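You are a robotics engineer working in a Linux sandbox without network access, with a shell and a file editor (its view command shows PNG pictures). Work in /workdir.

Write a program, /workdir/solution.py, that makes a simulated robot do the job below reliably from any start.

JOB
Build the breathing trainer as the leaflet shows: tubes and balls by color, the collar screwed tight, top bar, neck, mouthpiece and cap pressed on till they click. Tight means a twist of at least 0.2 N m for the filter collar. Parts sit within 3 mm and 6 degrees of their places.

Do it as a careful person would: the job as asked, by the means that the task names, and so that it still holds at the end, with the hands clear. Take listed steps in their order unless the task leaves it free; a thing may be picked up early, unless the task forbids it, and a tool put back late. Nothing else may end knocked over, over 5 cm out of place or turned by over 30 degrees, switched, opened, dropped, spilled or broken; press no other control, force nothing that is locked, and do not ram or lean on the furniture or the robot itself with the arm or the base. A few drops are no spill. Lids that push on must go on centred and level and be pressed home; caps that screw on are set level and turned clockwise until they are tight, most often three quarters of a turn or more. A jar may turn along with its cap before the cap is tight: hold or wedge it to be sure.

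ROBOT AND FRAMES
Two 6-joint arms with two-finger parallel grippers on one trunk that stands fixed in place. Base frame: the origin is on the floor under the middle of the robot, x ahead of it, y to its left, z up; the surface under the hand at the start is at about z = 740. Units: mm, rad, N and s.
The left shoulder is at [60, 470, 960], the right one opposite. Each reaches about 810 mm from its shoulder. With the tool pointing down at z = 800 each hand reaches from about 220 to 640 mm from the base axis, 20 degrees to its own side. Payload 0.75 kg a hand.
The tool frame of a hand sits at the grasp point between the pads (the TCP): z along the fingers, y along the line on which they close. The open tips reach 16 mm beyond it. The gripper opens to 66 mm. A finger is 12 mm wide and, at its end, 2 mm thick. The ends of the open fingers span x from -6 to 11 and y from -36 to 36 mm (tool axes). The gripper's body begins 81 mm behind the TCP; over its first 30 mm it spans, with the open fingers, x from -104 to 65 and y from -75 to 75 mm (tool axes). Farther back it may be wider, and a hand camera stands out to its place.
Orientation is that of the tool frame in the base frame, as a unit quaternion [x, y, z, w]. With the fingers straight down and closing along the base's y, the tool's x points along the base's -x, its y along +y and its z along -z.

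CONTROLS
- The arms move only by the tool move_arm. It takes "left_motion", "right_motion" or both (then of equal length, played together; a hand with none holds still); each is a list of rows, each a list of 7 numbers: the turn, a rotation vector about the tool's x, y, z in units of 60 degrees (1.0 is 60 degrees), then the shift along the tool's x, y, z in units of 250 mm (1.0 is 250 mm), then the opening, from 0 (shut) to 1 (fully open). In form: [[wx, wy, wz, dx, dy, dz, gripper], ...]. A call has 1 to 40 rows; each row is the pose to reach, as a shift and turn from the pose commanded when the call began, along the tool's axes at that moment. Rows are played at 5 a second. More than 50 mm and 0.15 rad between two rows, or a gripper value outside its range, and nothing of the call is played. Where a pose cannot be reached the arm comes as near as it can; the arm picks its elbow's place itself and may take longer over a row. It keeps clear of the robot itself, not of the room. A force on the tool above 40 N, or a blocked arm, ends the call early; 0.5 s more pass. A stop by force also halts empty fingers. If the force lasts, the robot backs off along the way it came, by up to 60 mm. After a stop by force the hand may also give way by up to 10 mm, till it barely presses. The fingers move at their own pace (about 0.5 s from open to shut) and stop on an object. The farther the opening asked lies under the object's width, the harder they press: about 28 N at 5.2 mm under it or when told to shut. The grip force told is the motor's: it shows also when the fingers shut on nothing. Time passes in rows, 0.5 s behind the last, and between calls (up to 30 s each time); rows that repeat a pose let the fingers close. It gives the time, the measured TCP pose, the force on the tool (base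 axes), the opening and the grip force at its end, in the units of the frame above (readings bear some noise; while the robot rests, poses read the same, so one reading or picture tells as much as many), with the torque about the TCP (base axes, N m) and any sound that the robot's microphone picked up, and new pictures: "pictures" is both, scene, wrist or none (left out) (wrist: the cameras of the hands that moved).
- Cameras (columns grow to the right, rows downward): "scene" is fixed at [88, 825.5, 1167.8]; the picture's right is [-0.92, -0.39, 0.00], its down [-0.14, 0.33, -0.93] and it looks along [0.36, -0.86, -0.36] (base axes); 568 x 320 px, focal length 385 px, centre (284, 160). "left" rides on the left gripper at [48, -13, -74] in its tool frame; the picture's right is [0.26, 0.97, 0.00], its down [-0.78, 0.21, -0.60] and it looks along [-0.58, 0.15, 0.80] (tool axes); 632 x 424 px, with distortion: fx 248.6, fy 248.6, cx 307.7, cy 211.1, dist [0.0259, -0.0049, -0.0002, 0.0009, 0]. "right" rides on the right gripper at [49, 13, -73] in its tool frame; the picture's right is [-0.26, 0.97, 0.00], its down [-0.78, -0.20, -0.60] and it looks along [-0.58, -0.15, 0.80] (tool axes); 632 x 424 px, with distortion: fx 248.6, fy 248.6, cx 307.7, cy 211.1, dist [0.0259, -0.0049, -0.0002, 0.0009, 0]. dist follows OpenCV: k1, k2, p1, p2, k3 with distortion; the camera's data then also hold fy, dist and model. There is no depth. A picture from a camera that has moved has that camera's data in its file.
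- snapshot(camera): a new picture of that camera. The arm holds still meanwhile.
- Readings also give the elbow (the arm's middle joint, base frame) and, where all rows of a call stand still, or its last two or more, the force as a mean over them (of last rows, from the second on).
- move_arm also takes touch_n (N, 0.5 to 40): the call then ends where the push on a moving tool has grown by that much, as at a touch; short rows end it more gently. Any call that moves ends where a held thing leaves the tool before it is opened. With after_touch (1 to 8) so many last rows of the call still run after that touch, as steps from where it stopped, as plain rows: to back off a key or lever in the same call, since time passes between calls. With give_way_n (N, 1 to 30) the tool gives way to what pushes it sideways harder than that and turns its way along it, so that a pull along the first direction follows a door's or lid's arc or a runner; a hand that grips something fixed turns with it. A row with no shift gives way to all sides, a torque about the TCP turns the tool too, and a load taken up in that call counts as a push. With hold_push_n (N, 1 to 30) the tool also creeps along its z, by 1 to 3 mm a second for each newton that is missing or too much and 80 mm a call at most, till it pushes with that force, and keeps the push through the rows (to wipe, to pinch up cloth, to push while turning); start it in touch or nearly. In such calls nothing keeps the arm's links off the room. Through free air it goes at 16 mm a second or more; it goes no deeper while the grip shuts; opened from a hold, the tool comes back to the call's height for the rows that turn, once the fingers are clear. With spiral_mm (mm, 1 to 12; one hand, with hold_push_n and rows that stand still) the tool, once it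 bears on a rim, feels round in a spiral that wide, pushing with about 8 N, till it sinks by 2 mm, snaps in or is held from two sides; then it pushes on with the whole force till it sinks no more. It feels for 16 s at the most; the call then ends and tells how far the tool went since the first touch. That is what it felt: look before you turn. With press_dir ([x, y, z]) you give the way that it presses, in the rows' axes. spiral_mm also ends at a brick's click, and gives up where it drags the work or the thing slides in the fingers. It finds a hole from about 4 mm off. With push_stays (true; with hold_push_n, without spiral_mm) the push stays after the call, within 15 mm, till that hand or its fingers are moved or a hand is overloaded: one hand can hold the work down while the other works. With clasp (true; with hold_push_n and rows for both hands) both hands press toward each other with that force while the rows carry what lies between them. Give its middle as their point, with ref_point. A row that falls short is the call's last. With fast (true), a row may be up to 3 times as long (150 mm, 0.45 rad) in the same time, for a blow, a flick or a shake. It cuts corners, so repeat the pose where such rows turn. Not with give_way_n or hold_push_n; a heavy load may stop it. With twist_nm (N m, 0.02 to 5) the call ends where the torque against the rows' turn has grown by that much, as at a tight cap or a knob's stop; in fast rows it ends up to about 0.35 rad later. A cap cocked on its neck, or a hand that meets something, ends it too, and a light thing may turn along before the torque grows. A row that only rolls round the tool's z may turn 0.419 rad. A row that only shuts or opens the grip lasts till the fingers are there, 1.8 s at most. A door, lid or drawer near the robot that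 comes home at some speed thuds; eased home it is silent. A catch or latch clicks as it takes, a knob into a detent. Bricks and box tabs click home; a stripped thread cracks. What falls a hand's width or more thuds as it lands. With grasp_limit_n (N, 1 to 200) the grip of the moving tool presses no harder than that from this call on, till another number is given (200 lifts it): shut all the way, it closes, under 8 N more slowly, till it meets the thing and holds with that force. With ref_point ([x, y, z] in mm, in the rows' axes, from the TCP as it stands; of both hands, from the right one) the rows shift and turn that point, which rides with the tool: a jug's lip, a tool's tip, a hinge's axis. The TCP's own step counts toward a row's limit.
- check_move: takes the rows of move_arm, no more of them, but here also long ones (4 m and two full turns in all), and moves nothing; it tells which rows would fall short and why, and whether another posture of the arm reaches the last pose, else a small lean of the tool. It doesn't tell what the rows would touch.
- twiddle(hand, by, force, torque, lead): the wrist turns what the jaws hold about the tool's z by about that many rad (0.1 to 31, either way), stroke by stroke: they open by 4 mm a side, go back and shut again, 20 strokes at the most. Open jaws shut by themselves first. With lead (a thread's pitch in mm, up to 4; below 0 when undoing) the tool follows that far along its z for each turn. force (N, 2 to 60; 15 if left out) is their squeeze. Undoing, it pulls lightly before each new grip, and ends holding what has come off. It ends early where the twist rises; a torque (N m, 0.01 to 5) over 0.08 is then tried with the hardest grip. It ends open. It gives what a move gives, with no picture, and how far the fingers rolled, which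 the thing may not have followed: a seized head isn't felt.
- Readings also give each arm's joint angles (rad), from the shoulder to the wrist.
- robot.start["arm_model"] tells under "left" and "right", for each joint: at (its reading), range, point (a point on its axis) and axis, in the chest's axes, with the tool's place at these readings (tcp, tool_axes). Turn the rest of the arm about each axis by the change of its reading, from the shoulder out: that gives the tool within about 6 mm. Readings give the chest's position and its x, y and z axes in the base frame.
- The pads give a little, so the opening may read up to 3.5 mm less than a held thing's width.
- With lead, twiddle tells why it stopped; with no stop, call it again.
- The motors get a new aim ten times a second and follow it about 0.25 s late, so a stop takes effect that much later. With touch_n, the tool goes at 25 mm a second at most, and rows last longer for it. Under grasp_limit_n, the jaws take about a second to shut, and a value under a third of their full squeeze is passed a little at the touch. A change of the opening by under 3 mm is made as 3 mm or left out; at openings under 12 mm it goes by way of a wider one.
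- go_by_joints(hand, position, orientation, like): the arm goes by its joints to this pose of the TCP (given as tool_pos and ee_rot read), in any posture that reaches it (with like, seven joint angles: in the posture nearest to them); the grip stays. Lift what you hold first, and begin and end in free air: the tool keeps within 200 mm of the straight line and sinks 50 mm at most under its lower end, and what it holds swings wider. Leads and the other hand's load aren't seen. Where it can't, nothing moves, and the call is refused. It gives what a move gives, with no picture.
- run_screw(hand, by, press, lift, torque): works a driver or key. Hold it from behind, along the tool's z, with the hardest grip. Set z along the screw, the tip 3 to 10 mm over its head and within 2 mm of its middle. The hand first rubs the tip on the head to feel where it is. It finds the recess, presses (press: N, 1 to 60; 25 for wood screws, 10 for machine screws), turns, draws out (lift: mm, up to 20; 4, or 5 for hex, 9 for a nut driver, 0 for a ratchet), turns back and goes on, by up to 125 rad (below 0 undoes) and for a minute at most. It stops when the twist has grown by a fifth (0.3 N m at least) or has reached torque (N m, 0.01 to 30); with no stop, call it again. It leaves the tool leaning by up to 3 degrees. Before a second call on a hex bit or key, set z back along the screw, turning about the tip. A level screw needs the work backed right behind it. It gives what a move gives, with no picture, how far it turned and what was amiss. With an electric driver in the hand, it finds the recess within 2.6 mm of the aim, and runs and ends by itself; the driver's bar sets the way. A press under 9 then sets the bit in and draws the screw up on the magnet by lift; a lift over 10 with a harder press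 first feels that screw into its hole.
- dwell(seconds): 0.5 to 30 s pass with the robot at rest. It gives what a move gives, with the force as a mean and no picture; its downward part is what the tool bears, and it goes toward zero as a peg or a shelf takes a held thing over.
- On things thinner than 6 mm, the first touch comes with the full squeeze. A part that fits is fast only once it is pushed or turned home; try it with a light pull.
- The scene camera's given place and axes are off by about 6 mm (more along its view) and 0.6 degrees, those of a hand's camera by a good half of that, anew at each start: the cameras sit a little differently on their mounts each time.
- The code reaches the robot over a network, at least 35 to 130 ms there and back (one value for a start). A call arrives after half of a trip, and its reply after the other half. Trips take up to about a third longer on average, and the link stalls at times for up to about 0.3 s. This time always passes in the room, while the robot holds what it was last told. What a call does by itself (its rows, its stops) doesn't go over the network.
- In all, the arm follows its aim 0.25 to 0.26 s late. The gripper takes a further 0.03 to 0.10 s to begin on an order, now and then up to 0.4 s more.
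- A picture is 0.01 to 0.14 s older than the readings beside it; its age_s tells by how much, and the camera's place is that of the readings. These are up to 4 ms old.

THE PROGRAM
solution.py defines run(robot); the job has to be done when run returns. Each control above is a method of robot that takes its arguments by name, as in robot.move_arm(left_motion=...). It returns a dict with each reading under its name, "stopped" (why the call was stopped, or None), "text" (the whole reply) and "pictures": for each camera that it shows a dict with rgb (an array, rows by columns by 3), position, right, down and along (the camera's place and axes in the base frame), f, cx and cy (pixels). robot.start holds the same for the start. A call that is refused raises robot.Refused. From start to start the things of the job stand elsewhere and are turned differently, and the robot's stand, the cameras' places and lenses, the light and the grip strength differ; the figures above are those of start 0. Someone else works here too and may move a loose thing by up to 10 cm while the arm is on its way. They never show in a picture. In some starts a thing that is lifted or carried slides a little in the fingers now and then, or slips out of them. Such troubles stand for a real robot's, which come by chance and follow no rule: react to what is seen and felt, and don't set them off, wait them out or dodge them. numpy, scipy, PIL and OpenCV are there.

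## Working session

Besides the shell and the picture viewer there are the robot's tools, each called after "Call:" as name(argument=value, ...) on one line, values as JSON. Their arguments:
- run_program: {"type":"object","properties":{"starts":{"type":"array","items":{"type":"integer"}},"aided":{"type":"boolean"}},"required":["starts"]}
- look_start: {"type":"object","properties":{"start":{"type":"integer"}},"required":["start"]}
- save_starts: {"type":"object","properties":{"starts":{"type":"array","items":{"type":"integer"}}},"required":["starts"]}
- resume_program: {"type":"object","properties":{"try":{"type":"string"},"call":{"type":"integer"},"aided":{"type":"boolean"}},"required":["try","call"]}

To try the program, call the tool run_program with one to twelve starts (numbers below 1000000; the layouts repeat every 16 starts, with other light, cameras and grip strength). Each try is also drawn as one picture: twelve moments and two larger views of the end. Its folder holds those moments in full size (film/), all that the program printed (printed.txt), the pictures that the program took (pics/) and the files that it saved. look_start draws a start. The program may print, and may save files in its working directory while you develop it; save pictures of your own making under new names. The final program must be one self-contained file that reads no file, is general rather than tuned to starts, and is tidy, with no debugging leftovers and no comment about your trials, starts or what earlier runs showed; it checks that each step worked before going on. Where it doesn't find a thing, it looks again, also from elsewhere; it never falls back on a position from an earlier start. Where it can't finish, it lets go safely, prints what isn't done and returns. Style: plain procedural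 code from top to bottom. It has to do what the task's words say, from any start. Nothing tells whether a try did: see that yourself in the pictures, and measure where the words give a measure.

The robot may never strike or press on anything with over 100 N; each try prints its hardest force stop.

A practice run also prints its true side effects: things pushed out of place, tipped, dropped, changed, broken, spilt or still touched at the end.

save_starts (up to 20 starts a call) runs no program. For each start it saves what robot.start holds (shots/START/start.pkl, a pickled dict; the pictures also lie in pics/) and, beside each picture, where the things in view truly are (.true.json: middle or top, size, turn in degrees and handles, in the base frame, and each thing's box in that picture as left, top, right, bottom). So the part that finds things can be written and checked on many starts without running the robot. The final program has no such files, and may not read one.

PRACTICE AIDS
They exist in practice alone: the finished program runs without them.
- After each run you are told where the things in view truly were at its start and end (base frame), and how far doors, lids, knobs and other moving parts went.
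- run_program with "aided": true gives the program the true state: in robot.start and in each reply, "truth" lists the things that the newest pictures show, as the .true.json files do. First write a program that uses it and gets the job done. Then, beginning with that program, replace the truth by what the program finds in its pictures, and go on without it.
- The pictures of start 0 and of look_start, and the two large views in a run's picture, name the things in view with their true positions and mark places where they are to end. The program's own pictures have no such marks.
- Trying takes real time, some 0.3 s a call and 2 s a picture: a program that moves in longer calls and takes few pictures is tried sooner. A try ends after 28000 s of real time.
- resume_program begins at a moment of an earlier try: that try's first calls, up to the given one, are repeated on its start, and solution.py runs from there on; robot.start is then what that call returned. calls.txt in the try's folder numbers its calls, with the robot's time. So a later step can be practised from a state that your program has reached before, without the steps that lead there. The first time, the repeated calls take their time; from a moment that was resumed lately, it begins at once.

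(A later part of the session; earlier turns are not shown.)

```bash
cd /workdir; cat src/d_vision.py src/e_calib.py
```

```text
# ---------------------------------------------------------------- pictures

HUES = ['clear', 'blue', 'red', 'yellow', 'green', 'dark', 'cream', 'purple', 'orange', 'cyan']
FINGERTIP = np.array([0, 0, 15.7])
FINGER_EDGE = np.array([(16.6, 17.8, -25), (8.5, -.1, 15.7), (-1.5, -.3, 15.7), (-21.3, 4.9, -42)])
FINGER = np.vstack([FINGER_EDGE, [(-28, 6.5, -60), (20, 5.5, -41), (21, 27, -45), (25, 8, -58), (-20, 30, -58)]])


def project(view, points):
    """Pixels of points given in the camera's axes."""
    x, y = np.moveaxis(np.clip(points[..., :2] / np.maximum(points[..., 2:], 1), -4, 4), -1, 0)
    k1, k2, p1, p2, _ = view['dist']
    r = np.minimum(x * x + y * y, 3)
    scale = 1 + k1 * r + k2 * r * r
    return np.stack([(x * scale + 2 * p1 * x * y + p2 * (r + 2 * x * x)) * view['f'] + view['cx'],
                     (y * scale + 2 * p2 * x * y + p1 * (r + 2 * y * y)) * view['fy'] + view['cy']], -1)


def rays(view, pixels):
    points = np.ones(pixels.shape[:-1] + (3,))
    points[..., :2] = (pixels - [view['cx'], view['cy']]) / view['f']
    for _ in range(2):
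        points[..., :2] -= (project(view, points) - pixels) / view['f']
    return points


def pixels_of(view, points):
    return project(view, place(inv(view['T']), points))


def on_plane(view, pixels, height):
    """Where the rays of these pixels meet a level plane."""
    directions = rays(view, np.asarray(pixels, float)) @ view['T'][:3, :3].T
    origin = view['T'][:3, 3]
    return origin + directions * (height - origin[2]) / np.minimum(directions[..., 2:], -1e-3)


def sample(image, pixels):
    pixels = pixels.astype(np.float32)
    return cv2.remap(image, pixels[..., 0], pixels[..., 1], cv2.INTER_LINEAR, borderMode=cv2.BORDER_CONSTANT)


def hue_maps(image):
    """For each hue, how well each pixel matches it."""
    r, g, b = np.moveaxis(image, 2, 0)
    level = (r + g + b) / 3 + 10
    capped = np.minimum(level, 120)
    maps = {'blue': ramp((b - (r + g) / 2) / level, .25, .55),
            'red': ramp((r - np.maximum(g, b)) / capped, .25, .8) * ramp((r - g) / (np.abs(r - b) + 5), .6, .8),
            'yellow': ramp((np.minimum(r, 1.2 * g) - b) / capped, .35, .85) * ramp(g / (r + 5), .5, .65),
            'green': ramp((g - np.maximum(r, b)) / capped, .22, .48),
            'cream': ramp(np.minimum(r, 1.5 * b), 60, 230),
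            'cyan': ramp(np.minimum(g, 1.3 * r), 90, 250) * .7 + ramp((g - r) / level, 0, .1) * ramp(r, 80, 120) * .3,
            'mat': ramp((g - r) / level, .08, .2) * ramp((g - b) / level, -.05, .03),
            'purple': ramp((np.minimum(1.2 * r, b) - g) / level, .15, .4),
            'orange': ramp((r - b) / capped, .35, .8) * ramp((g - b) / capped, .05, .2)}
    maps['green'] = np.maximum(maps['green'], ramp(g - (r + b) / 2, 15, 35) * ramp(g, 130, 170) * ramp(g - r, 5, 20))
    for hue, chroma in (('red', r - np.maximum(g, b)), ('yellow', np.minimum(r, g) - b), ('green', g - np.maximum(r, b))):
        lines = cv2.morphologyEx(np.maximum(chroma, 0), cv2.MORPH_TOPHAT, np.ones((7, 7)))
        maps[hue] = np.maximum(maps[hue], .7 * ramp(lines, 7, 22))
    maps['dark'] = ramp(-level, -90, -40) * (1 - maps['blue'])
    return {hue: np.uint8(255 * match) for hue, match in maps.items()}


def hue_at(view, hue, pixels):
    return sample(view['maps'][hue], pixels) / np.float32(255)


def mount(hand):
    return nudged(frame(FINGERTIP), arms[hand]['mount_error']) @ frame(-FINGERTIP) @ arms[hand]['mount']


def locate_camera(view):
    view['T'] = tool(view['hand'], view['reading']) @ mount(view['hand'])
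    return view


def both_fingers(points, opening):
    return np.array([(points + [0, opening / 2, 0]) * [1, side, 1] for side in (1, -1)])


def mask_fingers(view):
    free = np.ones(view['rgb'].shape[:2], np.float32)
    for points in place(inv(mount(view['hand'])), both_fingers(FINGER, view['opening'])):
        cv2.fillConvexPoly(free, cv2.convexHull(project(view, points).astype(np.int32)), 0)
    view['free'] = cv2.erode(free, np.ones((7, 7)))
    return view


def last_view(hand):
    """The hand camera's picture in the last reply, with its hue maps and a mask of what the fingers leave free."""
    view = dict(link['reply']['pictures'][hand], hand=hand, reading=arms[hand]['reading'], opening=arms[hand]['opening'])
    view['image'] = cv2.GaussianBlur(view['rgb'].astype(np.float32), (0, 0), .6)
    view['maps'] = hue_maps(view['image'])
    return locate_camera(mask_fingers(view))


def look(hand):
    play(hand, [arms[hand]['command']], 'wrist')
    return last_view(hand)


def cast(model, origin, directions):
    """Depth and hue of the first solid that each ray meets."""
    directions = np.where(np.abs(directions) < 1e-9, 1e-9, directions)
    depth, hue = np.full(len(directions), np.inf), np.zeros(len(directions), int)

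    def through(offset, radius):
        d = directions[:, :len(offset)]
        square = (d * d).sum(1)
        along = d @ offset / square
        half = along ** 2 - (offset @ offset - radius ** 2) / square
        root = np.sqrt(np.maximum(half, 0))
        return -along - root, np.where(half > 0, root - along, -np.inf)

    for solid in model:
        offset = origin - middle(solid)
        if solid['kind'] == 'sphere':
            enter, leave = through(offset, solid['radius'])
        else:
            enter, leave = (-np.inf, np.inf) if solid['kind'] == 'box' else through(offset[:2], solid['radius'])
            for k in ((0, 1, 2) if solid['kind'] == 'box' else (2,)):
                a, b = (solid['low'][k] - origin[k]) / directions[:, k], (solid['high'][k] - origin[k]) / directions[:, k]
                enter, leave = np.maximum(enter, np.minimum(a, b)), np.minimum(leave, np.maximum(a, b))
            if solid.get('bore'):
                a, b = through(offset[:2], solid['bore'])
                enter = np.where((enter > a) & (enter < b), b, enter)
        hit = (enter < leave) & (enter > 0) & (enter < depth)
        depth[hit], hue[hit] = enter[hit], HUES.index(solid['hue'])
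    return depth, hue


def cast_scene(view, scene, pixels):
    """Depth and hue at these pixels for a list of models with their poses."""
    directions = rays(view, pixels.reshape(-1, 2))
    depth, hue = np.full(len(directions), np.inf), np.zeros(len(directions), int)
    for model, T in scene:
        camera = inv(T) @ view['T']
        low, high = bounds(model)
        turned, towards = directions @ camera[:3, :3].T, (low + high) / 2 - camera[:3, 3]
        near = np.flatnonzero(np.linalg.norm(np.cross(unit(turned), towards), axis=1) < np.linalg.norm(high - low) / 2)
        if len(near):
            d, h = cast(model, camera[:3, 3], turned[near])
            hue[near] = np.where(d < depth[near], h, hue[near])
            depth[near] = np.minimum(d, depth[near])
    return depth.reshape(pixels.shape[:-1]), hue.reshape(pixels.shape[:-1])


def outline(model, origin, step):
    """Points on the edges and limbs of the solids as seen from origin, their tangents, and shifts for rounded edges."""
    pieces, axes = [], np.eye(3)
    for solid in (s for s in model if s['hue'] != 'clear'):
        mid, half = middle(solid), (solid['high'] - solid['low']) / 2
        if solid['kind'] == 'box':
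            for k in range(3):
                run = np.arange(2 + step / 2 - half[k], half[k] - 2, step)[:, None] * axes[k]
                for a, b in ((1, 1), (1, -1), (-1, 1), (-1, -1)):
                    out = a * axes[k - 1] + b * axes[k - 2]
                    normal = unit(np.cross(axes[k], mid + out * half - origin))
                    pieces.append((mid + out * half + run, axes[k], solid['rounding'] * (normal * np.sign(normal @ out) - out)))
            continue
        towards = origin - mid
        for radius in filter(None, (solid['radius'], solid['bore'])):
            angles = np.linspace(0, 2 * np.pi, max(10, int(6.3 * radius / step)), endpoint=False)
            ring, tangents = np.moveaxis(about(2, angles), 2, 0)[:2]
            if solid['kind'] == 'sphere':
                R, k = swing(UP, towards), min(radius / np.linalg.norm(towards), 1)
                pieces.append((mid + radius * (np.sqrt(1 - k * k) * ring + k * UP) @ R.T, tangents @ R.T, 0))
                continue
            pieces += [(mid + radius * ring + end * half[2] * UP, tangents, 0) for end in ((1, -1) if half[2] > .3 else (1,))]
        k = solid['radius'] / np.hypot(*towards[:2])
        if solid['kind'] == 'cylinder' and k < 1:
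            run = np.arange(step / 2 - half[2], half[2], step)[:, None] * UP
            for angle in np.arctan2(towards[1], towards[0]) + np.array([-1, 1]) * np.arccos(k):
                pieces.append((mid + solid['radius'] * about(2, angle)[:, 0] + run, UP, 0))
    return [np.vstack([piece[k] + 0 * piece[0] for piece in pieces]) for k in range(3)]


def contour(view, model, T, others):
    """The model's visible borders between hues: points in its own axes, normals in the picture, hues on both sides."""
    seen = inv(view['T']) @ T
    origin = inv(seen)[:3, 3]
    points, tangents, shifts = outline(model, origin, max(1.2, 3.5 * np.linalg.norm(origin) / view['f']))
    depths, pixels = place(seen, points)[:, 2], project(view, place(seen, points))
    keep = (depths > 15) & (sample(view['free'], pixels[None])[0] > .99)
    points, tangents, shifts, depths, pixels = (a[keep] for a in (points, tangents, shifts, depths, pixels))
    normals = unit(project(view, place(seen, points + .1 * tangents)) - pixels)[:, ::-1] * [1, -1]
    depth, hue = cast_scene(view, [(model, T)] + others, pixels + np.multiply.outer((-.4, .4, -1.7, 1.7), normals))
    nearest = depth[:2].min(0)
    keep = (hue[0] != hue[1]) & (hue[:2] == hue[2:]).all(0) & (nearest > depths - 5) & (nearest < depths + 8)
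    return (points + shifts)[keep], normals[keep], hue[:2, keep]


def find_edges(view, pixels, normals, hue, reach):
    """For each border point, the offset along its normal to the edge that suits it best, and how well it does."""
    offsets = np.arange(-reach - 2, reach + 2.1, .5)
    lines = pixels[:, None] + offsets[:, None] * normals[:, None]
    colours = sample(view['image'], lines)
    slope = np.linalg.norm(colours[:, 5:-3] - colours[:, 3:-5], axis=2) / (colours[:, 4:-4].mean(2) / 2 + 60)
    behind = np.zeros(lines.shape[:2], np.float32)
    for hues, sign in zip(hue, (1, -1)):
        for h in np.unique(hues[hues > 0]):
            behind[hues == h] += sign * hue_at(view, HUES[h], lines[hues == h])
    suits = np.maximum(behind[:, 1:-7] - behind[:, 7:-1], 0) / np.sqrt((hue > 0).sum(0))[:, None]
    peak = np.zeros(slope.shape, bool)
    peak[:, 1:-1] = (slope[:, 1:-1] >= slope[:, :-2]) & (slope[:, 1:-1] > slope[:, 2:])
    offsets = offsets[4:-4]
    quality = peak * np.minimum(2 * suits, 1) * np.minimum(5 * slope, 1) * (sample(view['free'], lines[:, 4:-4]) > .99)
    best = np.clip((quality * (1 + suits) * (1 - .5 * (offsets / reach) ** 2)).argmax(1), 1, len(offsets) - 2)
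    rows = np.arange(len(best))
    a, b, c = slope[rows, best - 1], slope[rows, best], slope[rows, best + 1]
    return offsets[best] + .25 * np.clip((c - a) / np.maximum(2 * b - a - c, 1e-6), -1, 1), quality[rows, best]


def fit(views, model, T, expected, weight, others=(), reaches=(9, 5, 3, 2.5)):
    """Moves the model from T till its borders lie on the pictures' edges, drawn to the expected pose by weight.

    Gives the pose, the share of the borders that was found, their number of points, and the weight of the pictures."""
    score, count, evidence = 0., 0, np.zeros((6, 6))
    for reach in reaches:
        matches = []
        for view in views:
            points, normals, hue = contour(view, model, T, list(others))
            if len(points) >= 6:
                pixels = pixels_of(view, place(T, points))
                offsets, quality = find_edges(view, pixels, normals, hue, reach)
                matches.append((view, points, normals, (pixels * normals).sum(1) + offsets, quality))
        if not matches:
            return dict(T=T, score=0., count=0, evidence=np.zeros((6, 6)))
        for narrowing in (2, 3, 4, 5):
            evidence, pull, hits = np.zeros((6, 6)), weight @ gap(expected, T), []
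            for view, points, normals, goals, quality in matches:
                world = place(T, points)
                seen = place(inv(view['T']), world)
                slopes = np.c_[normals, -(normals * seen[:, :2]).sum(1) / seen[:, 2]] * view['f'] / seen[:, 2:]
                slopes = slopes @ view['T'][:3, :3].T
                slopes = np.c_[slopes, np.cross(world - T[:3, 3], slopes)]
                errors = goals - (project(view, seen) * normals).sum(1)
                trust = quality / (1 + (errors / max(.6, reach / narrowing)) ** 2) ** 2 * min(1, 150 / len(errors))
                evidence += slopes.T @ (slopes * trust[:, None])
                pull += slopes.T @ (errors * trust)
                hits += list(quality * np.exp(-(errors / 1.2) ** 2))
            T = nudged(T, np.linalg.solve(evidence + weight, pull))
        score, count = np.mean(hits), len(hits)
    return dict(T=T, score=score, count=count, evidence=evidence)


def best_shift(view, model, T, span):
    """Slides the model's image over the picture by up to span pixels; gives how well it covers its hues, and where."""
    low, high = bounds(model)
    extent = pixels_of(view, place(T, corners(low, high)))
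    first, last = np.clip([extent.min(0), extent.max(0)], -30, np.array(view['free'].shape[::-1]) + 30)
    step = max(1., np.sqrt(np.prod(last - first)) / 45)
    margin = int(span / step) + 1
    grid = np.stack(np.meshgrid(*[a + step * np.arange(-margin - 3, (b - a) / step + margin + 4)
                                  for a, b in zip(first, last)]), -1)
    hue = cast_scene(view, [(model, T)], grid[margin:-margin, margin:-margin])[1]
    rim = (cv2.dilate(np.uint8(hue > 0), np.ones((7, 7))) > 0) & (cv2.dilate(np.uint8(hue > 0), np.ones((3, 3))) == 0)
    free, cover = sample(view['free'], grid), np.zeros((2 * margin + 1,) * 2, np.float32)
    for h in np.unique(hue[hue > 0]):
        evidence = hue_at(view, HUES[h], grid) * free
        share = float(np.sqrt((hue > 0).sum() / (hue == h).sum()))
        cover += cv2.matchTemplate(evidence - .35 * free, np.float32(hue == h) * min(share, 3), cv2.TM_CCORR)
        if HUES[h] != 'dark':
            cover -= cv2.matchTemplate(evidence, np.float32(rim) * .5 / share ** 2, cv2.TM_CCORR)
    _, best, _, at = cv2.minMaxLoc(cover)
    pivot = place(T, (low + high) / 2)
    moved = on_plane(view, pixels_of(view, pivot) + (np.array(at) - margin) * step, pivot[2])
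    return best * step ** 2, shifted(T, moved - pivot)


# ---------------------------------------------------------------- calibration

def spread(shift, height, tilt, yaw):
    """The weight of an expected pose that is known within these mm and degrees."""
    return np.diag(1 / np.square([shift, shift, height, tilt * DEG, tilt * DEG, yaw * DEG]))


def both_axes(R):
    return np.kron(np.eye(2), R)


def fit_mount(hand, views):
    """Finds where the camera sits on the hand from the open fingers' edges, which stay put from view to view."""
    levels = [np.log(view['image'].mean(2) + 25) for view in views]
    edges = np.tanh(np.median([np.hypot(*np.gradient(level)) for level in levels], 0) / .05)
    points = np.vstack([np.linspace(a, b, 14)[1:-1] for a, b in zip(FINGER_EDGE, FINGER_EDGE[1:])])
    points = both_fingers(points, FULL_OPENING).reshape(-1, 3)
    grid = (np.indices((25, 25, 25)).reshape(3, -1).T - 12) * [1, 1, 2]
    for step, blur in ((.8, 1.5), (.1, 1.)):
        pixels = project(views[0], place(inv(arms[hand]['mount']), points) - step * grid[:, None])
        best = sample(cv2.GaussianBlur(edges, (0, 0), blur), pixels).mean(1).argmax()
        arms[hand]['mount'] = arms[hand]['mount'] @ frame(step * grid[best])
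    for view in views:
        locate_camera(mask_fingers(view))


def note_base(view, found, moved):
    """Keeps a view of the base and calibrates anew. Views with no move of the base between them share a stay."""
    axes = both_axes(view['T'][:3, :3])
    doubt = 2 * np.linalg.inv(found['evidence'] + spread(100, 100, 60, 60)) + np.linalg.inv(spread(.4, .4, .15, .15))
    stay = dict(T=found['T']) if moved or not sightings else sightings[-1]['stay']
    sightings.append(dict(hand=view['hand'], reading=view['reading'], seen=inv(view['T']) @ found['T'],
                          weight=axes.T @ np.linalg.inv(doubt) @ axes, stay=stay))
    calibrate()
    locate_camera(view)


def calibrate():
    """Finds the joints' offsets and the cameras' places with which all views of the base agree."""
    stays = list({id(s['stay']): s['stay'] for s in sightings}.values())
    known = 1 / np.square([3 * DEG] * 6 + [.3] * 3 + [.35 * DEG] * 3)
    for tolerance in (1e4, 300, 40, 12, 12):
        size = 24 + 6 * len(stays)
        normal, pull = np.zeros((size, size)), np.zeros(size)
        normal[:24, :24] = np.diag(np.tile(known, 2))
        pull[:24] = -np.concatenate([known * np.r_[arm['offsets'], arm['mount_error']] for arm in arms.values()])
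        for k, stay in enumerate(stays):
            expected, weight = resting('base', stay['T'])
            own = slice(24 + 6 * k, 30 + 6 * k)
            normal[own, own], pull[own] = weight, weight @ gap(expected, stay['T'])
        for s in sightings:
            hand, k = s['hand'], [id(stay) for stay in stays].index(id(s['stay']))
            q = true_joints(hand, s['reading'])
            R, camera = forward(hand, q)[:3, :3], forward(hand, q) @ mount(hand)
            T = camera @ s['seen']
            slopes, first = np.zeros((6, size)), 12 * list(arms).index(hand)
            slopes[:, first:first + 6] = jacobian(hand, q, T[:3, 3])
            slopes[:, first + 6:first + 12] = both_axes(R)
            slopes[:3, first + 9:first + 12] = np.cross(R.T, T[:3, 3] - place(forward(hand, q), FINGERTIP)).T
            slopes[:, 24 + 6 * k:30 + 6 * k] = -np.eye(6)
            weight = both_axes(camera[:3, :3]) @ s['weight'] @ both_axes(camera[:3, :3]).T
            error = gap(s['stay']['T'], T)
            s['misfit'] = error @ weight @ error
            weight = weight / (1 + s['misfit'] / tolerance)
            normal += slopes.T @ weight @ slopes
            pull += slopes.T @ weight @ error
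        step = np.linalg.solve(normal, pull)
        for k, arm in enumerate(arms.values()):
            arm['offsets'] = arm['offsets'] + step[12 * k:12 * k + 6]
            arm['mount_error'] = arm['mount_error'] + step[12 * k + 6:12 * k + 12]
        for k, stay in enumerate(stays):
            stay['T'] = nudged(stay['T'], step[24 + 6 * k:30 + 6 * k])
```

```bash
cd /workdir; cat src/f_find.py src/g_plan.py
```

```text
# ---------------------------------------------------------------- finding things

PLAIN_SCORE = .22   # the share of borders that a model finds by chance
MAT_HALF, PLAN_CORNER, LEAFLET_LEAN = np.array([125., 310.]), np.array([160., -560.]), 30 * DEG


def inside_mat(points):
    """How far the points lie inside the mat's edge."""
    if 'mat' not in poses:
        return np.zeros(np.shape(points)[:-1])
    return (MAT_HALF - np.abs(place(inv(poses['mat']), points)[..., :2])).min(-1)


def footprint(name, T):
    """Points on which the thing rests."""
    low, high = bounds(MODELS[name])
    if name == 'base':
        return place(T, [(-88, -20, 0), (-88, 20, 0), (88, 20, 0), (86, -88, 0), (46, -88, 0)])
    if abs(T[2, 2]) < .7:
        return place(T, [(0, 0, 0), (0, 0, high[2])]) - high[0] * UP
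    return place(T, np.array([(1, 0, 0), (-1, 0, 0), (0, 1, 0), (0, -1, 0)]) * high) - high[2] * (T[2, 2] < 0) * UP


def on_level(name, T, margin):
    """Whether the thing rests wholly on the mat or wholly beside it."""
    inside = inside_mat(footprint(name, T))
    return inside.min() > margin or inside.max() < -margin


def resting(name, T):
    """The nearest pose in which the thing rests on the mat or the table, and the weight of that expectation."""
    axis, pivot = T[:3, 2], centre(name, T)
    level = unit(axis * [1, 1, 0]) if is_round(name) and abs(axis[2]) < .7 else UP * np.sign(axis[2])
    T = frame(R=swing(axis, level) @ T[:3, :3])
    T = shifted(T, pivot - centre(name, T))
    feet = footprint(name, T)
    floor = TABLE_Z + (MAT_Z - TABLE_Z) * ramp(inside_mat(feet), -4, 4).mean()
    flat = on_level(name, T, 6)
    if name == 'base':
        weight = spread(80, .6, .25, 40) if flat else spread(80, 2, 1.5, 40)
    elif 'ball' in name:
        weight = spread(40, 2.5, .1, .1)
    else:
        weight = spread(40, 2, 2, 30) if flat else spread(40, 3, 7, 30)
    return shifted(T, (floor - feet[:, 2].mean()) * UP), weight


def overhead(views, hue, height):
    """How well a level plane matches a hue on average (2 mm cells from PLAN_CORNER on), and where it is seen at all."""
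    points = np.dstack([np.moveaxis(np.indices((350, 560)), 0, -1) * 2 + PLAN_CORNER, np.full((350, 560), height)])
    total = seen = 0
    for view in views:
        ahead = place(inv(view['T']), points)
        pixels = project(view, ahead)
        free = sample(view['free'], pixels) * (ahead[..., 2] > 30)
        total, seen = total + free * hue_at(view, hue, pixels), seen + free
    return total / np.maximum(seen, .01), seen > .5, points


def best_rectangle(evidence, half, allowed=1, apron=0):
    """The pose on the plan of the rectangle that holds the most evidence, with the least in an apron before it."""
    cells, trials = np.moveaxis(np.indices((351, 351)), 0, -1) * 2. - 350, []
    evidence = np.pad(np.float32(evidence), 175)
    for R in about(2, np.arange(-14, 15) * DEG):
        x, y = np.moveaxis(cells @ R[:2, :2], -1, 0)
        shape = (np.abs(y) < half[1]) * (1. * (np.abs(x) < half[0]) - (x < -half[0]) * (x > -half[0] - apron))
        _, best, _, at = cv2.minMaxLoc(cv2.matchTemplate(evidence, np.float32(shape), cv2.TM_CCORR) * allowed)
        trials.append((best / (shape > 0).sum(), frame(np.r_[PLAN_CORNER + 2 * np.array(at[::-1]), TABLE_Z], R)))
    return max(trials, key=lambda trial: trial[0])


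def find_mat(views):
    """Finds the mat, and the foot of the leaflet that stands behind it."""
    match, seen, _ = overhead(views, 'mat', MAT_Z)
    score, poses['mat'] = best_rectangle(np.clip(match - .4, -.3, .3) * seen, MAT_HALF)
    if score < .1:
        raise Trouble('the mat is not in sight')
    match, seen, points = overhead(views, 'cream', TABLE_Z)
    x, y, _ = np.moveaxis(place(inv(poses['mat']), points), -1, 0)
    score, T = best_rectangle(match * seen, (8, 210), (x > MAT_HALF[0] + 40) & (np.abs(y) < 100), 16)
    DEV['leaflet'] = score  # DEV
    poses['leaflet'] = T @ frame((-8, 0, 0), about(1, LEAFLET_LEAN))


def taken(view, names):
    """A mask of the picture's parts that show these things."""
    mask = np.zeros(view['free'].shape, np.uint8)
    for name in names:
        for solid in MODELS[name]:
            points = corners(solid['low'] - 2, solid['high'] + 2)
            ahead = place(inv(view['T']) @ poses[name], np.linspace(points[:4], points[4:], 12).reshape(-1, 3))
            if solid['hue'] != 'clear' and (ahead[:, 2] > 20).any():
                cv2.fillConvexPoly(mask, cv2.convexHull(project(view, ahead[ahead[:, 2] > 20]).astype(np.int32)), 1)
    return mask


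def spots(view, hue, least, most, known=()):
    """The middle pixels of the patches of a hue whose area on the table lies within bounds (mm2), clearest first."""
    match, found = view['maps'][hue] / 255 * view['free'] * (1 - taken(view, known)), []
    for threshold in (.45, .6, .75, .92):
        mask = cv2.morphologyEx(np.uint8(match > threshold), cv2.MORPH_CLOSE, np.ones((3, 3)))
        _, labels, stats, middles = cv2.connectedComponentsWithStats(cv2.morphologyEx(mask, cv2.MORPH_OPEN, np.ones((2, 2))))
        points = on_plane(view, middles, MAT_Z + 25)
        seen = place(inv(view['T']), points)
        areas = stats[:, 4] * (seen[:, 2] / view['f']) ** 2 * unit(seen)[:, 2]
        for i in np.flatnonzero((areas > least) & (areas < most) & (np.abs(points[:, :2] - (520, 0)) < (380, 600)).all(1)):
            x, y, width, height = stats[i, :4]
            window = np.s_[max(y - 5, 0):y + height + 5, max(x - 5, 0):x + width + 5]
            patch, values = labels[window] == i, view['maps'][hue][window] / 255
            rim = (cv2.dilate(np.uint8(patch), np.ones((9, 9))) > 0) & ~patch
            if i and rim.any():
                found.append(((values[patch].mean() - np.percentile(values[rim], 70)) * min(areas[i], most / 6) ** .5, middles[i]))
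    pixels = []
    for _, pixel in sorted(found, key=lambda f: -f[0]):
        if all(np.linalg.norm(pixel - other) > 12 for other in pixels):
            pixels.append(pixel)
    return pixels


def on_table(point):
    x, y, _ = place(inv(poses['leaflet']), point)
    return 170 < point[0] < 780 and abs(point[1]) < 560 and (x < 0 or abs(y) > 210)


def merit(found):
    return found['score'] * min(found['count'] / 30, 1)


def base_merit(found):
    return (found['score'] - PLAIN_SCORE) * min(found['count'], 350) ** .5


def find_base(view, model):
    """Looks for the base all over one picture."""
    trials = []
    for pixel in spots(view, 'blue', 1500, 60000)[:2]:
        point = on_plane(view, pixel, MAT_Z + 30)
        for R in about(2, np.arange(0, 360, 15) * DEG):
            trials.append(best_shift(view, model, frame(point - R @ [20, -12, 30], R), 45))
    trials = [T for _, T in sorted(trials, key=lambda t: -t[0])[:2]]
    trials = [best_shift(view, model, T, 12)[1] for T in trials + [T @ frame(R=about(2, np.pi)) for T in trials]]
    return [fit([view], model, T, T, spread(30, 20, 5, 15), reaches=(12, 8, 5, 3, 2.5)) for T in trials]


def refind_base(view, model, T, span):
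    """Looks for the base near a pose."""
    trials = [best_shift(view, model, nudged(T, np.r_[np.zeros(5), yaw * DEG]), span) for yaw in (-6, 0, 6)]
    trials = [T, max(trials, key=lambda t: t[0])[1]]
    return max((fit([view], model, T, T, spread(30, 20, 5, 15), reaches=(12, 8, 5, 3, 2.5)) for T in trials), key=base_merit)


def attitudes(name):
    """The ways in which the thing may rest."""
    if name == 'top bar':
        return list(about(2, np.arange(0, 180, 10) * DEG))
    lying = list(about(2, np.arange(0, 180 if name == 'filter' else 360, 15) * DEG) @ about(1, np.pi / 2))
    return [np.eye(3)] + lying * ('ball' not in name)


def anchor_of(name):
    """The middle of the thing's main patch of colour."""
    return middle(MODELS[name][0]) if kind(name) == 'tube' else np.mean(bounds(MODELS[name]), 0)


def match_spot(view, name, pixel):
    """Fits the thing, resting in the ways that suit best, to the patch around a pixel."""
    model, anchor, trials = MODELS[name], anchor_of(name), []
    for R in attitudes(name):
        height = place(resting(name, frame(on_plane(view, pixel, MAT_Z), R))[0], anchor)[2]
        T = resting(name, frame(on_plane(view, pixel, height) - R @ anchor, R))[0]
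        if on_table(centre(name, T)):
            trials.append(best_shift(view, model, T, 14))
    trials.sort(key=lambda trial: -trial[0] - 1e6 * standing(trial[1]))
    return [fit([view], model, T, *resting(name, T), reaches=(6, 4, 2.5)) for _, T in trials[:4]]


def scene_without(*names):
    return [(MODELS[name], T) for name, T in poses.items() if name not in names and name in PARTS + ['base']]


def support(views, name, T):
    """The mean score of a pose in the three views that suit it best, and the pose that the views agree on."""
    expected, weight = resting(name, T)
    scores, pull = [PLAIN_SCORE] * 3, weight @ gap(expected, T)
    for view in views:
        found = fit([view], MODELS[name], T, T, spread(3, 2, 2, 4), scene_without(name), reaches=(5, 2.5))
        scores.append(found['score'] * min(found['count'] / 20, 1))
        if scores[-1] > PLAIN_SCORE + .1:
            trust = np.linalg.inv(np.linalg.inv(found['evidence'] + spread(50, 50, 50, 50)) + np.linalg.inv(spread(2, 2, 2, 2)))
            weight, pull = weight + trust, pull + trust @ gap(found['T'], T)
    return np.sort(scores)[-min(3, len(views)):].mean(), nudged(T, np.linalg.solve(weight, pull))


def candidates(name, views):
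    """Looks for a loose thing all over these views; gives the likeliest poses with their scores."""
    model, fits = MODELS[name], []
    low, high = bounds(model)
    size = np.prod(np.sort(high - low)[1:])
    unmasked = [name] + ['leaflet'] * (kind(name) == 'tube') + ['mat'] * (model[0]['hue'] not in ('cream', 'cyan'))
    patches = [(view, pixel) for view in views
               for pixel in spots(view, model[0]['hue'], size / 40, size * 3, [n for n in poses if n not in unmasked])[:4]]
    patches.sort(key=lambda p: np.linalg.norm(on_plane(*p, MAT_Z + 25) - p[0]['T'][:3, 3]) - 3 * min(p[1][1], 30))
    matched = np.zeros((0, 3))
    for view, pixel in patches:
        if (np.linalg.norm(pixels_of(view, matched) - pixel, axis=1) < 12).sum() < 3:
            found = match_spot(view, name, pixel)
            fits += found
            matched = np.vstack([matched] + [place(max(found, key=merit)['T'], anchor_of(name))] if found else [matched])
    tried = []
    for found in sorted(fits, key=merit, reverse=True):
        gaps = [(np.linalg.norm(centre(name, found['T']) - centre(name, T)), angle_between(found['T'][:3, 2], T[:3, 2]))
                for T in tried if standing(T) == standing(found['T'])]
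        if found['score'] > PLAIN_SCORE and sum(d < 30 for d, _ in gaps) < 2 and all(d > 6 or a > .15 for d, a in gaps):
            tried.append(found['T'])
    fallen = .1 * (name in ('collar', 'cap'))
    return [(score - fallen * (not standing(T)), name, T) for score, T in (support(views, name, T) for T in tried[:12])]


def search(names, views):
    """Finds loose things in these views. Where two fit the same patch, the better fit has it. Gives the best score."""
    best = 0
    for name in names:
        poses.pop(name, None)
    for score, name, T in sorted((c for name in names for c in candidates(name, views)), key=lambda c: -c[0]):
        if name not in poses and score > PLAIN_SCORE + .12 and clearance(spheres_of(name, T), list(poses)) > -7:
            poses[name], best = T, max(best, score)
            DEV.setdefault('score', {})[name] = score  # DEV
    return best


# ---------------------------------------------------------------- planning

STAND_OFF = 45.     # how far the hand waits from a grip, and backs away from it
CRUISING_Z = MAT_Z + 122
WIDTHS = dict(tube=31., ball=24., bar=38., filter=23., collar=17.4, neck=24., mouthpiece=23.5, cap=23.5, base=18.2)
GRIP_HEIGHTS = dict(tube=(93, 80, 52, 25), filter=(19, 13), collar=(33,), neck=(51, 38), mouthpiece=(14,), cap=(12,))
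ENTRIES = dict(tube=10., ball=8., bar=8., filter=10., collar=14., neck=15., mouthpiece=15., cap=15.)
DROPS = dict(ball=100., filter=5., collar=9.)   # these are let go above their seats, where the fingers do not fit


def hand_spheres(opening):
    finger = np.vstack([row((0, 1.5, 14.2), (-13, 17, -50), 1.5, 11), row((7, 1.5, 14.2), (11, 17, -50), 1.5, 11),
                        row((-10, 17, -64), (-8, 17, -78), 11), row((16, 17, -62), (16, 17, -76), 11)])
    fingers = [(finger + [0, opening / 2, 0, 0]) * [1, side, 1, 1] for side in (1, -1)]
    rail = [row((x, -62, z), (x, 62, z), 14) for x, z in ((0, -87), (-7, -97), (7, -97))]
    cameras = [(54, -14, -81, 13), (54, 14, -81, 13), (40, 0, -105, 18), (-82, 0, -120, 29), (-45, 0, -135, 25)]
    return np.vstack(fingers + rail + [cameras, row((0, 0, -130), (0, 0, -200), 35)])


def arm_spheres(hand, q, opening, laden=False):
    """Spheres that fill the hand and forearm, and what the hand holds, for one or many sets of joint angles."""
    T, points, _ = chain(hand, q)
    spheres = hand_spheres(opening)
    if laden and arms[hand]['held']:
        spheres = np.vstack([spheres, spheres_of(arms[hand]['held'], arms[hand]['in_hand'])])
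    forearm = np.moveaxis(np.linspace(points[..., 3, :], points[..., 2, :], 6)[1:], 0, -2)
    return np.concatenate([carried(T, spheres), np.concatenate([forearm, 0 * forearm[..., :1] + 38], -1)], -2)


def over_floor(spheres):
    """How far each set of spheres keeps above the mat, the table and what stands beside the table."""
    inside = inside_mat(spheres[..., :3]) + spheres[..., 3]
    aside = np.abs(spheres[..., 1] - poses['mat'][1, 3]) + spheres[..., 3] > 495 if 'mat' in poses else False
    floor = np.where(aside, TABLE_Z + 60, np.where(inside > -6, MAT_Z, TABLE_Z))
    return (spheres[..., 2] - spheres[..., 3] - floor).min(-1)


def from_other_arm(hand, spheres, q=None):
    other = other_hand(hand)
    theirs = arm_spheres(other, true_joints(other) if q is None else q, arms[other]['opening'])
    mine, theirs = (a[..., a.reshape(-1, *a.shape[-2:])[0, :, 3] > 9, :] for a in (spheres, theirs))
    squares = (mine[..., :3] ** 2).sum(-1)[..., None] + (theirs[:, :3] ** 2).sum(1) - 2 * mine[..., :3] @ theirs[:, :3].T
    return (np.sqrt(np.maximum(squares, 0)) - mine[..., 3:] - theirs[:, 3]).min((-1, -2))


def other_hand(hand):
    return 'right' if hand == 'left' else 'left'


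def raised(hand, q, height):
    """The posture with the wrist higher, and drawn in where it has to be."""
    T = shifted(forward(hand, q), height * UP)
    wrist = T[:3, 3] - TOOL_LENGTH * T[:3, 2] - shoulder(hand)
    excess = 1 - np.sqrt(max(586 ** 2 - wrist[2] ** 2, 1e4)) / np.hypot(*wrist[:2])
    return np.clip(inverse(hand, shifted(T, -max(excess, 0) * wrist * [1, 1, 0]))[0], JOINT_LOW, JOINT_HIGH) if height else q


def route(hand, start, goal):
    """A path between two postures, above the tallest loose thing if it can be, and how much room it lacks."""
    best, opening = (-np.inf, None), max(arms[hand]['opening'], arms[hand]['grip'])
    ends = arm_spheres(hand, np.array([start, goal]), opening, True)
    lifts = np.clip(CRUISING_Z - (ends[..., 2] - ends[..., 3]).min(1), 0, min(np.linalg.norm(ends[0] - ends[1], axis=1).max(), 130))
    for extra in sorted(((a, b) for a in (0, 35, 80, -60) for b in (0, 35, 80, -60)), key=lambda e: np.abs(e).sum()):
        first, last = np.maximum(lifts + extra, 0)
        path = joint_path(hand, [start, raised(hand, start, first), raised(hand, goal, last), goal])
        fine = np.vstack([np.linspace(a, b, 3)[:2] for a, b in zip([start] + path, path)] + [goal])
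        spheres = arm_spheres(hand, fine, opening, True)
        room = np.min([clearance(spheres, list(poses)), over_floor(spheres), from_other_arm(hand, spheres) - 10], 0)
        run = np.r_[0, np.cumsum(np.linalg.norm(np.diff(spheres[..., :3], axis=0), axis=-1).max(1))]
        need = np.minimum(20, np.minimum(room[0] + .12 * run, room[-1] + .12 * (run[-1] - run)) - 2)
        best = max(best, (min((room - need).min(), 0), path), key=lambda b: b[0])
        if best[0] == 0:
            break
    return best


def viewpoints(hand, point, count):
    """Free tool poses, as unlike as may be, from which the hand's camera sees a point well."""
    yaws, pitches, distances, sights = np.meshgrid(np.arange(-120, 121, 15), np.arange(-24, 25, 8), (250, 300), (-.27, -.5))
    R, sights = downward(yaws.ravel(), pitches.ravel()), unit(np.outer(sights, (1, 0, 0)) + UP) * distances.reshape(-1, 1)
    T = frame(point - (R @ (sights + arms[hand]['mount'][:3, 3])[..., None])[..., 0], R)
    q, margin = inverse(hand, T)
    spheres = arm_spheres(hand, q, FULL_OPENING)
    able = np.flatnonzero((margin > .1) & (np.abs(q[:, 3]) < .8) & (np.abs(q[:, 5]) < 2) & (clearance(spheres, list(poses)) > 30)
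                          & ((spheres[..., 2] - spheres[..., 3]).min(1) > CRUISING_Z) & (from_other_arm(hand, spheres) > 40)
                          & (T[:, 0, 3] - TOOL_LENGTH * T[:, 0, 2] > 200))
    costs = np.linalg.norm(sights, axis=1) / 300 - 1.5 * unit(sights)[:, 0]
    chosen = sorted(able, key=lambda i: costs[i] + abs(q[i, 3]) + abs(q[i, 5]) / 3 - R[i, 2, 2] ** 2)[:1]
    while 0 < len(chosen) < min(count, len(able)):
        chosen.append(max(able, key=lambda i: np.linalg.norm((q[chosen] - q[i]) * (1, 2, 2, 1, 2, .7), axis=1).min() - costs[i]))
    return list(T[chosen])


def symmetries(name):
    """The moves, in its own axes, that leave the thing as it is."""
    spins = about(2, np.arange(0, 360, 15 if is_round(name) else 180 if name == 'top bar' else 360) * DEG)
    if kind(name) == 'ball':
        return frame((0, 0, 12)) @ frame(R=np.vstack([spins @ about(1, a * DEG) for a in (0, 15, -15, 30, -30, 42)])) @ frame((0, 0, -12))
    return frame(R=spins)


def holds(name):
    """The ways to hold the thing: poses of the tool in its axes, and their costs."""
    if name == 'base':
        ways = [((x, 0, 110), spin, lean, 0) for x in (-83.4, 83.4) for spin in (90, 270) for lean in range(-45, 46, 15)]
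    elif name == 'top bar':
        ways = [((0, 0, 15), 0, lean, 0) for lean in range(-30, 31, 15)]
    elif kind(name) == 'ball':
        ways = [((0, 0, 9), 0, 0, 0)]
    else:
        ways = [((0, 0, height), 0, lean, .3 * k) for k, height in enumerate(GRIP_HEIGHTS[kind(name)])
                for lean in (0, 10, -10, 20, -20, 32, -32, 45, -45, 60, -60, 75, -75, 90, -90, 105, -105, 120, -120, 135, -135)]
    pad = frame((0 if name == 'collar' else -3.5, 0, -12.5 if kind(name) == 'ball' else -8.5))
    return np.array([frame(point, downward(spin, lean)) @ pad for point, spin, lean, _ in ways]), np.array([w[3] for w in ways])


def grip_costs(hand, name, T, grips, rise, slack):
    """For tool poses at which the thing at T is taken or left: how awkward each is; infinite where it cannot be done."""
    flat = grips.reshape(-1, 4, 4)
    stations = np.stack([flat, flat @ frame((0, 0, -STAND_OFF / 2)), flat @ frame((0, 0, -STAND_OFF)), shifted(flat, rise * UP)], 1)
    q, margin = inverse(hand, stations)
    upright = -flat[:, 2, 2]
    able = np.flatnonzero((margin.min(1) > .02) & (upright > .55) & (np.abs(q[:, 0, 3]) < 1.7)
                          & (stations[:, 2, 0, 3] - TOOL_LENGTH * flat[:, 0, 2] > 190))
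    costs = np.full(len(flat), np.inf)
    if len(able):
        q, spheres = q[able], arm_spheres(hand, q[able], min(WIDTHS[kind(name)] + slack, FULL_OPENING))
        room = clearance(spheres, [other for other in poses if other not in (name, 'mat')]).min(1)
        low = over_floor(spheres[:, 0][:, spheres[0, 0, :, 3] > 6]) - 4
        tips = over_floor(spheres[:, 0])
        own = (distance(MODELS[name], place(inv(T), spheres[:, 0, :, :3])) - spheres[:, 0, :, 3]).min(1)
        costs[able] = np.where((np.minimum(room, low) > 0) & (tips > 1.5) & (own > 0),
                               4 * (1 - upright[able]) + 2 * ramp(-margin[able].min(1), -.3, 0) + .15 * q[:, 0, 3] ** 2
                               + .04 * q[:, 0, 5] ** 2 + 3 * ramp(-room, -14, 0) ** 2 + 2 * ramp(-low, -10, 0), np.inf)
    return costs.reshape(grips.shape[:-2])


def release_pose(name):
    return poses['base'] @ frame(np.add(SEATS[name], DROPS.get(kind(name), 0) * UP))


def options(hand, name, T, seating=False):
    """For each way to hold the thing at T, the least cost and the tool pose that has it."""
    ways, extra = holds(name)
    grips = T @ symmetries(name) @ ways[:, None]
    costs = grip_costs(hand, name, T, grips, ENTRIES[kind(name)] + 14 if seating else 25, 8 if seating else 14) + extra[:, None]
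    if seating:
        lean = np.arccos(np.clip(-grips[..., 2, :3][..., 2], -1, 1))
        costs = np.where(lean < (5 if name == 'collar' else 24) * DEG, costs + 2 * lean + 5 * extra[:, None], np.inf)
    return costs.min(1), grips[np.arange(len(ways)), costs.argmin(1)]


def best_move(name, picks, goals, seating=False):
    """The cheapest way to take the thing to one of these goals (each a cost and a pose), or None."""
    best = None
    for hand, (pick_costs, pick_grips) in picks.items():
        for extra, T in goals if np.isfinite(pick_costs).any() else []:
            costs, grips = options(hand, name, T, seating)
            costs = costs + pick_costs + extra
            k = costs.argmin()
            if costs[k] < (best['cost'] if best else np.inf):
                best = dict(cost=costs[k], hand=hand, pick=pick_grips[k], leave=grips[k], goal=T, seating=seating)
    return best


def free_spots(hands, name, count):
    """Flat, free places in easy reach of these hands, well apart, with their costs."""
    size = bounds(MODELS[name])[1].max() / 2 + 8
    points = place(poses['mat'], [(x, y, 0) for x in range(-150, 151, 15) for y in range(-430, 431, 15)])
    room = np.min([clearance(np.c_[points[:, :2], 0 * points[:, :2] + (height, 0)][:, None], [n for n in poses if n != name])
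                   for height in (MAT_Z, MAT_Z + 25)], 0)
    reach = np.max([np.linalg.norm((points - shoulder(hand))[:, :2], axis=1) for hand in hands], 0)
    costs = np.where((np.abs(inside_mat(points)) > min(size, 20)) & (room > min(size + 4, 45)) & (points[:, 0] > 270) & (reach < 620),
                     ((reach - 400) / 110) ** 2 + (60 - room) / 15 + .5 * (inside_mat(points) < 0), np.inf)
    chosen = []
    for i in np.argsort(costs)[:np.isfinite(costs).sum()]:
        if len(chosen) < count and all(np.linalg.norm(points[i] - p) > 55 for _, p in chosen):
            chosen.append((costs[i], points[i]))
    return chosen


def set_down(name, point, R):
    return resting(name, frame(point - R @ np.mean(bounds(MODELS[name]), 0), R))[0]


def rests(name, hands, turns, count):
    """Poses, with their costs, in which the thing may be left for a while."""
    goals = [(cost, set_down(name, point, R)) for cost, point in free_spots(hands, name, count) for R in turns]
    others = [other for other in poses if other != name]
    return [(cost, T) for cost, T in goals if on_level(name, T, 5) and clearance(spheres_of(name, T), others) > 12]


def plan_part(name):
    """The next move of a part: to its seat if one hold allows it, else to stand or to lie where it is taken better."""
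    picks = {hand: options(hand, name, poses[name]) for hand in SIDE}
    move = best_move(name, picks, [(0, release_pose(name))], True) if on_level(name, poses[name], 1) else None
    onward = {hand: options(hand, name, release_pose(name), True)[0] for hand in SIDE}
    upright = attitudes(name)[:1 if is_round(name) else 18:3]
    lying = about(2, np.arange(0, 360, 30) * DEG) @ about(1, np.pi / 2)
    for turns, count in ((upright, 5), (lying if is_round(name) and kind(name) != 'ball' else upright, 3)):
        if move:
            break
        pairs = [(giver, taker) for giver in SIDE for taker in SIDE
                 if np.isfinite(picks[giver][0]).any() and np.isfinite(onward[taker]).any()]
        goals = [(cost + (options(pair[1], name, T)[0] + onward[pair[1]]).min(), T)
                 for pair in pairs for cost, T in rests(name, set(pair), turns, count)]
        goals = sorted((goal for goal in goals if np.isfinite(goal[0])), key=lambda goal: goal[0])
        move = best_move(name, picks, goals)
        onward = {hand: np.min([options(hand, name, T)[0] + cost for cost, T in goals[:6]] + [onward[hand] + np.inf], 0) for hand in SIDE}
    return move


def base_cost(T):
    """How ill the base stands for the work: the left hand fills its rings, the right hand builds on its socket."""
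    rings = np.linalg.norm((place(T, [(-44, 0, 0), (44, 0, 0)]) - shoulder('left'))[:, :2], axis=1).max()
    socket = np.linalg.norm((place(T, SOCKET + (0,)) - shoulder('right'))[:2])
    room = clearance(spheres_of('base', T), [name for name in poses if name != 'base' and name not in seated])
    if inside_mat(footprint('base', T)).min() < 3 or room < 8:
        return np.inf
    return (max(rings - 520, 0) / 35) ** 2 + (max(socket - 520, 0) / 25) ** 2 + 6 * ramp(-room, -35, 0) ** 2 \
        + (angle_between(T[:3, 0], (np.cos(-55 * DEG), np.sin(-55 * DEG), 0)) / (40 * DEG)) ** 2


def plan_base():
    """The next move of the base towards the best place for it."""
    def at(x, y, yaw):
        return poses['mat'] @ frame((x, y, MAT_Z - TABLE_Z), about(2, yaw * DEG))

    goals = [at(x, y, yaw) for x in range(-70, 21, 10) for y in range(-60, 101, 12) for yaw in range(-90, -9, 10)]
    goals = sorted(((2 * base_cost(T), T) for T in goals), key=lambda goal: goal[0])[:12]
    picks = {hand: options(hand, 'base', poses['base']) for hand in SIDE}
    move = best_move('base', picks, goals)
    if move:
        return dict(move, last=True)
    onward = {hand: np.min([options(hand, 'base', T)[0] + cost for cost, T in goals[:3]], 0) for hand in SIDE}
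    goals = [at(x, y, yaw) for x in (-30, 0, 25) for y in (-30, 0, 30) for yaw in range(0, 360, 30)]
    goals = [(min((options(hand, 'base', T)[0] + onward[hand]).min() for hand in SIDE), T) for T in goals if np.isfinite(base_cost(T))]
    move = best_move('base', picks, goals)
    return move and dict(move, last=False)
```

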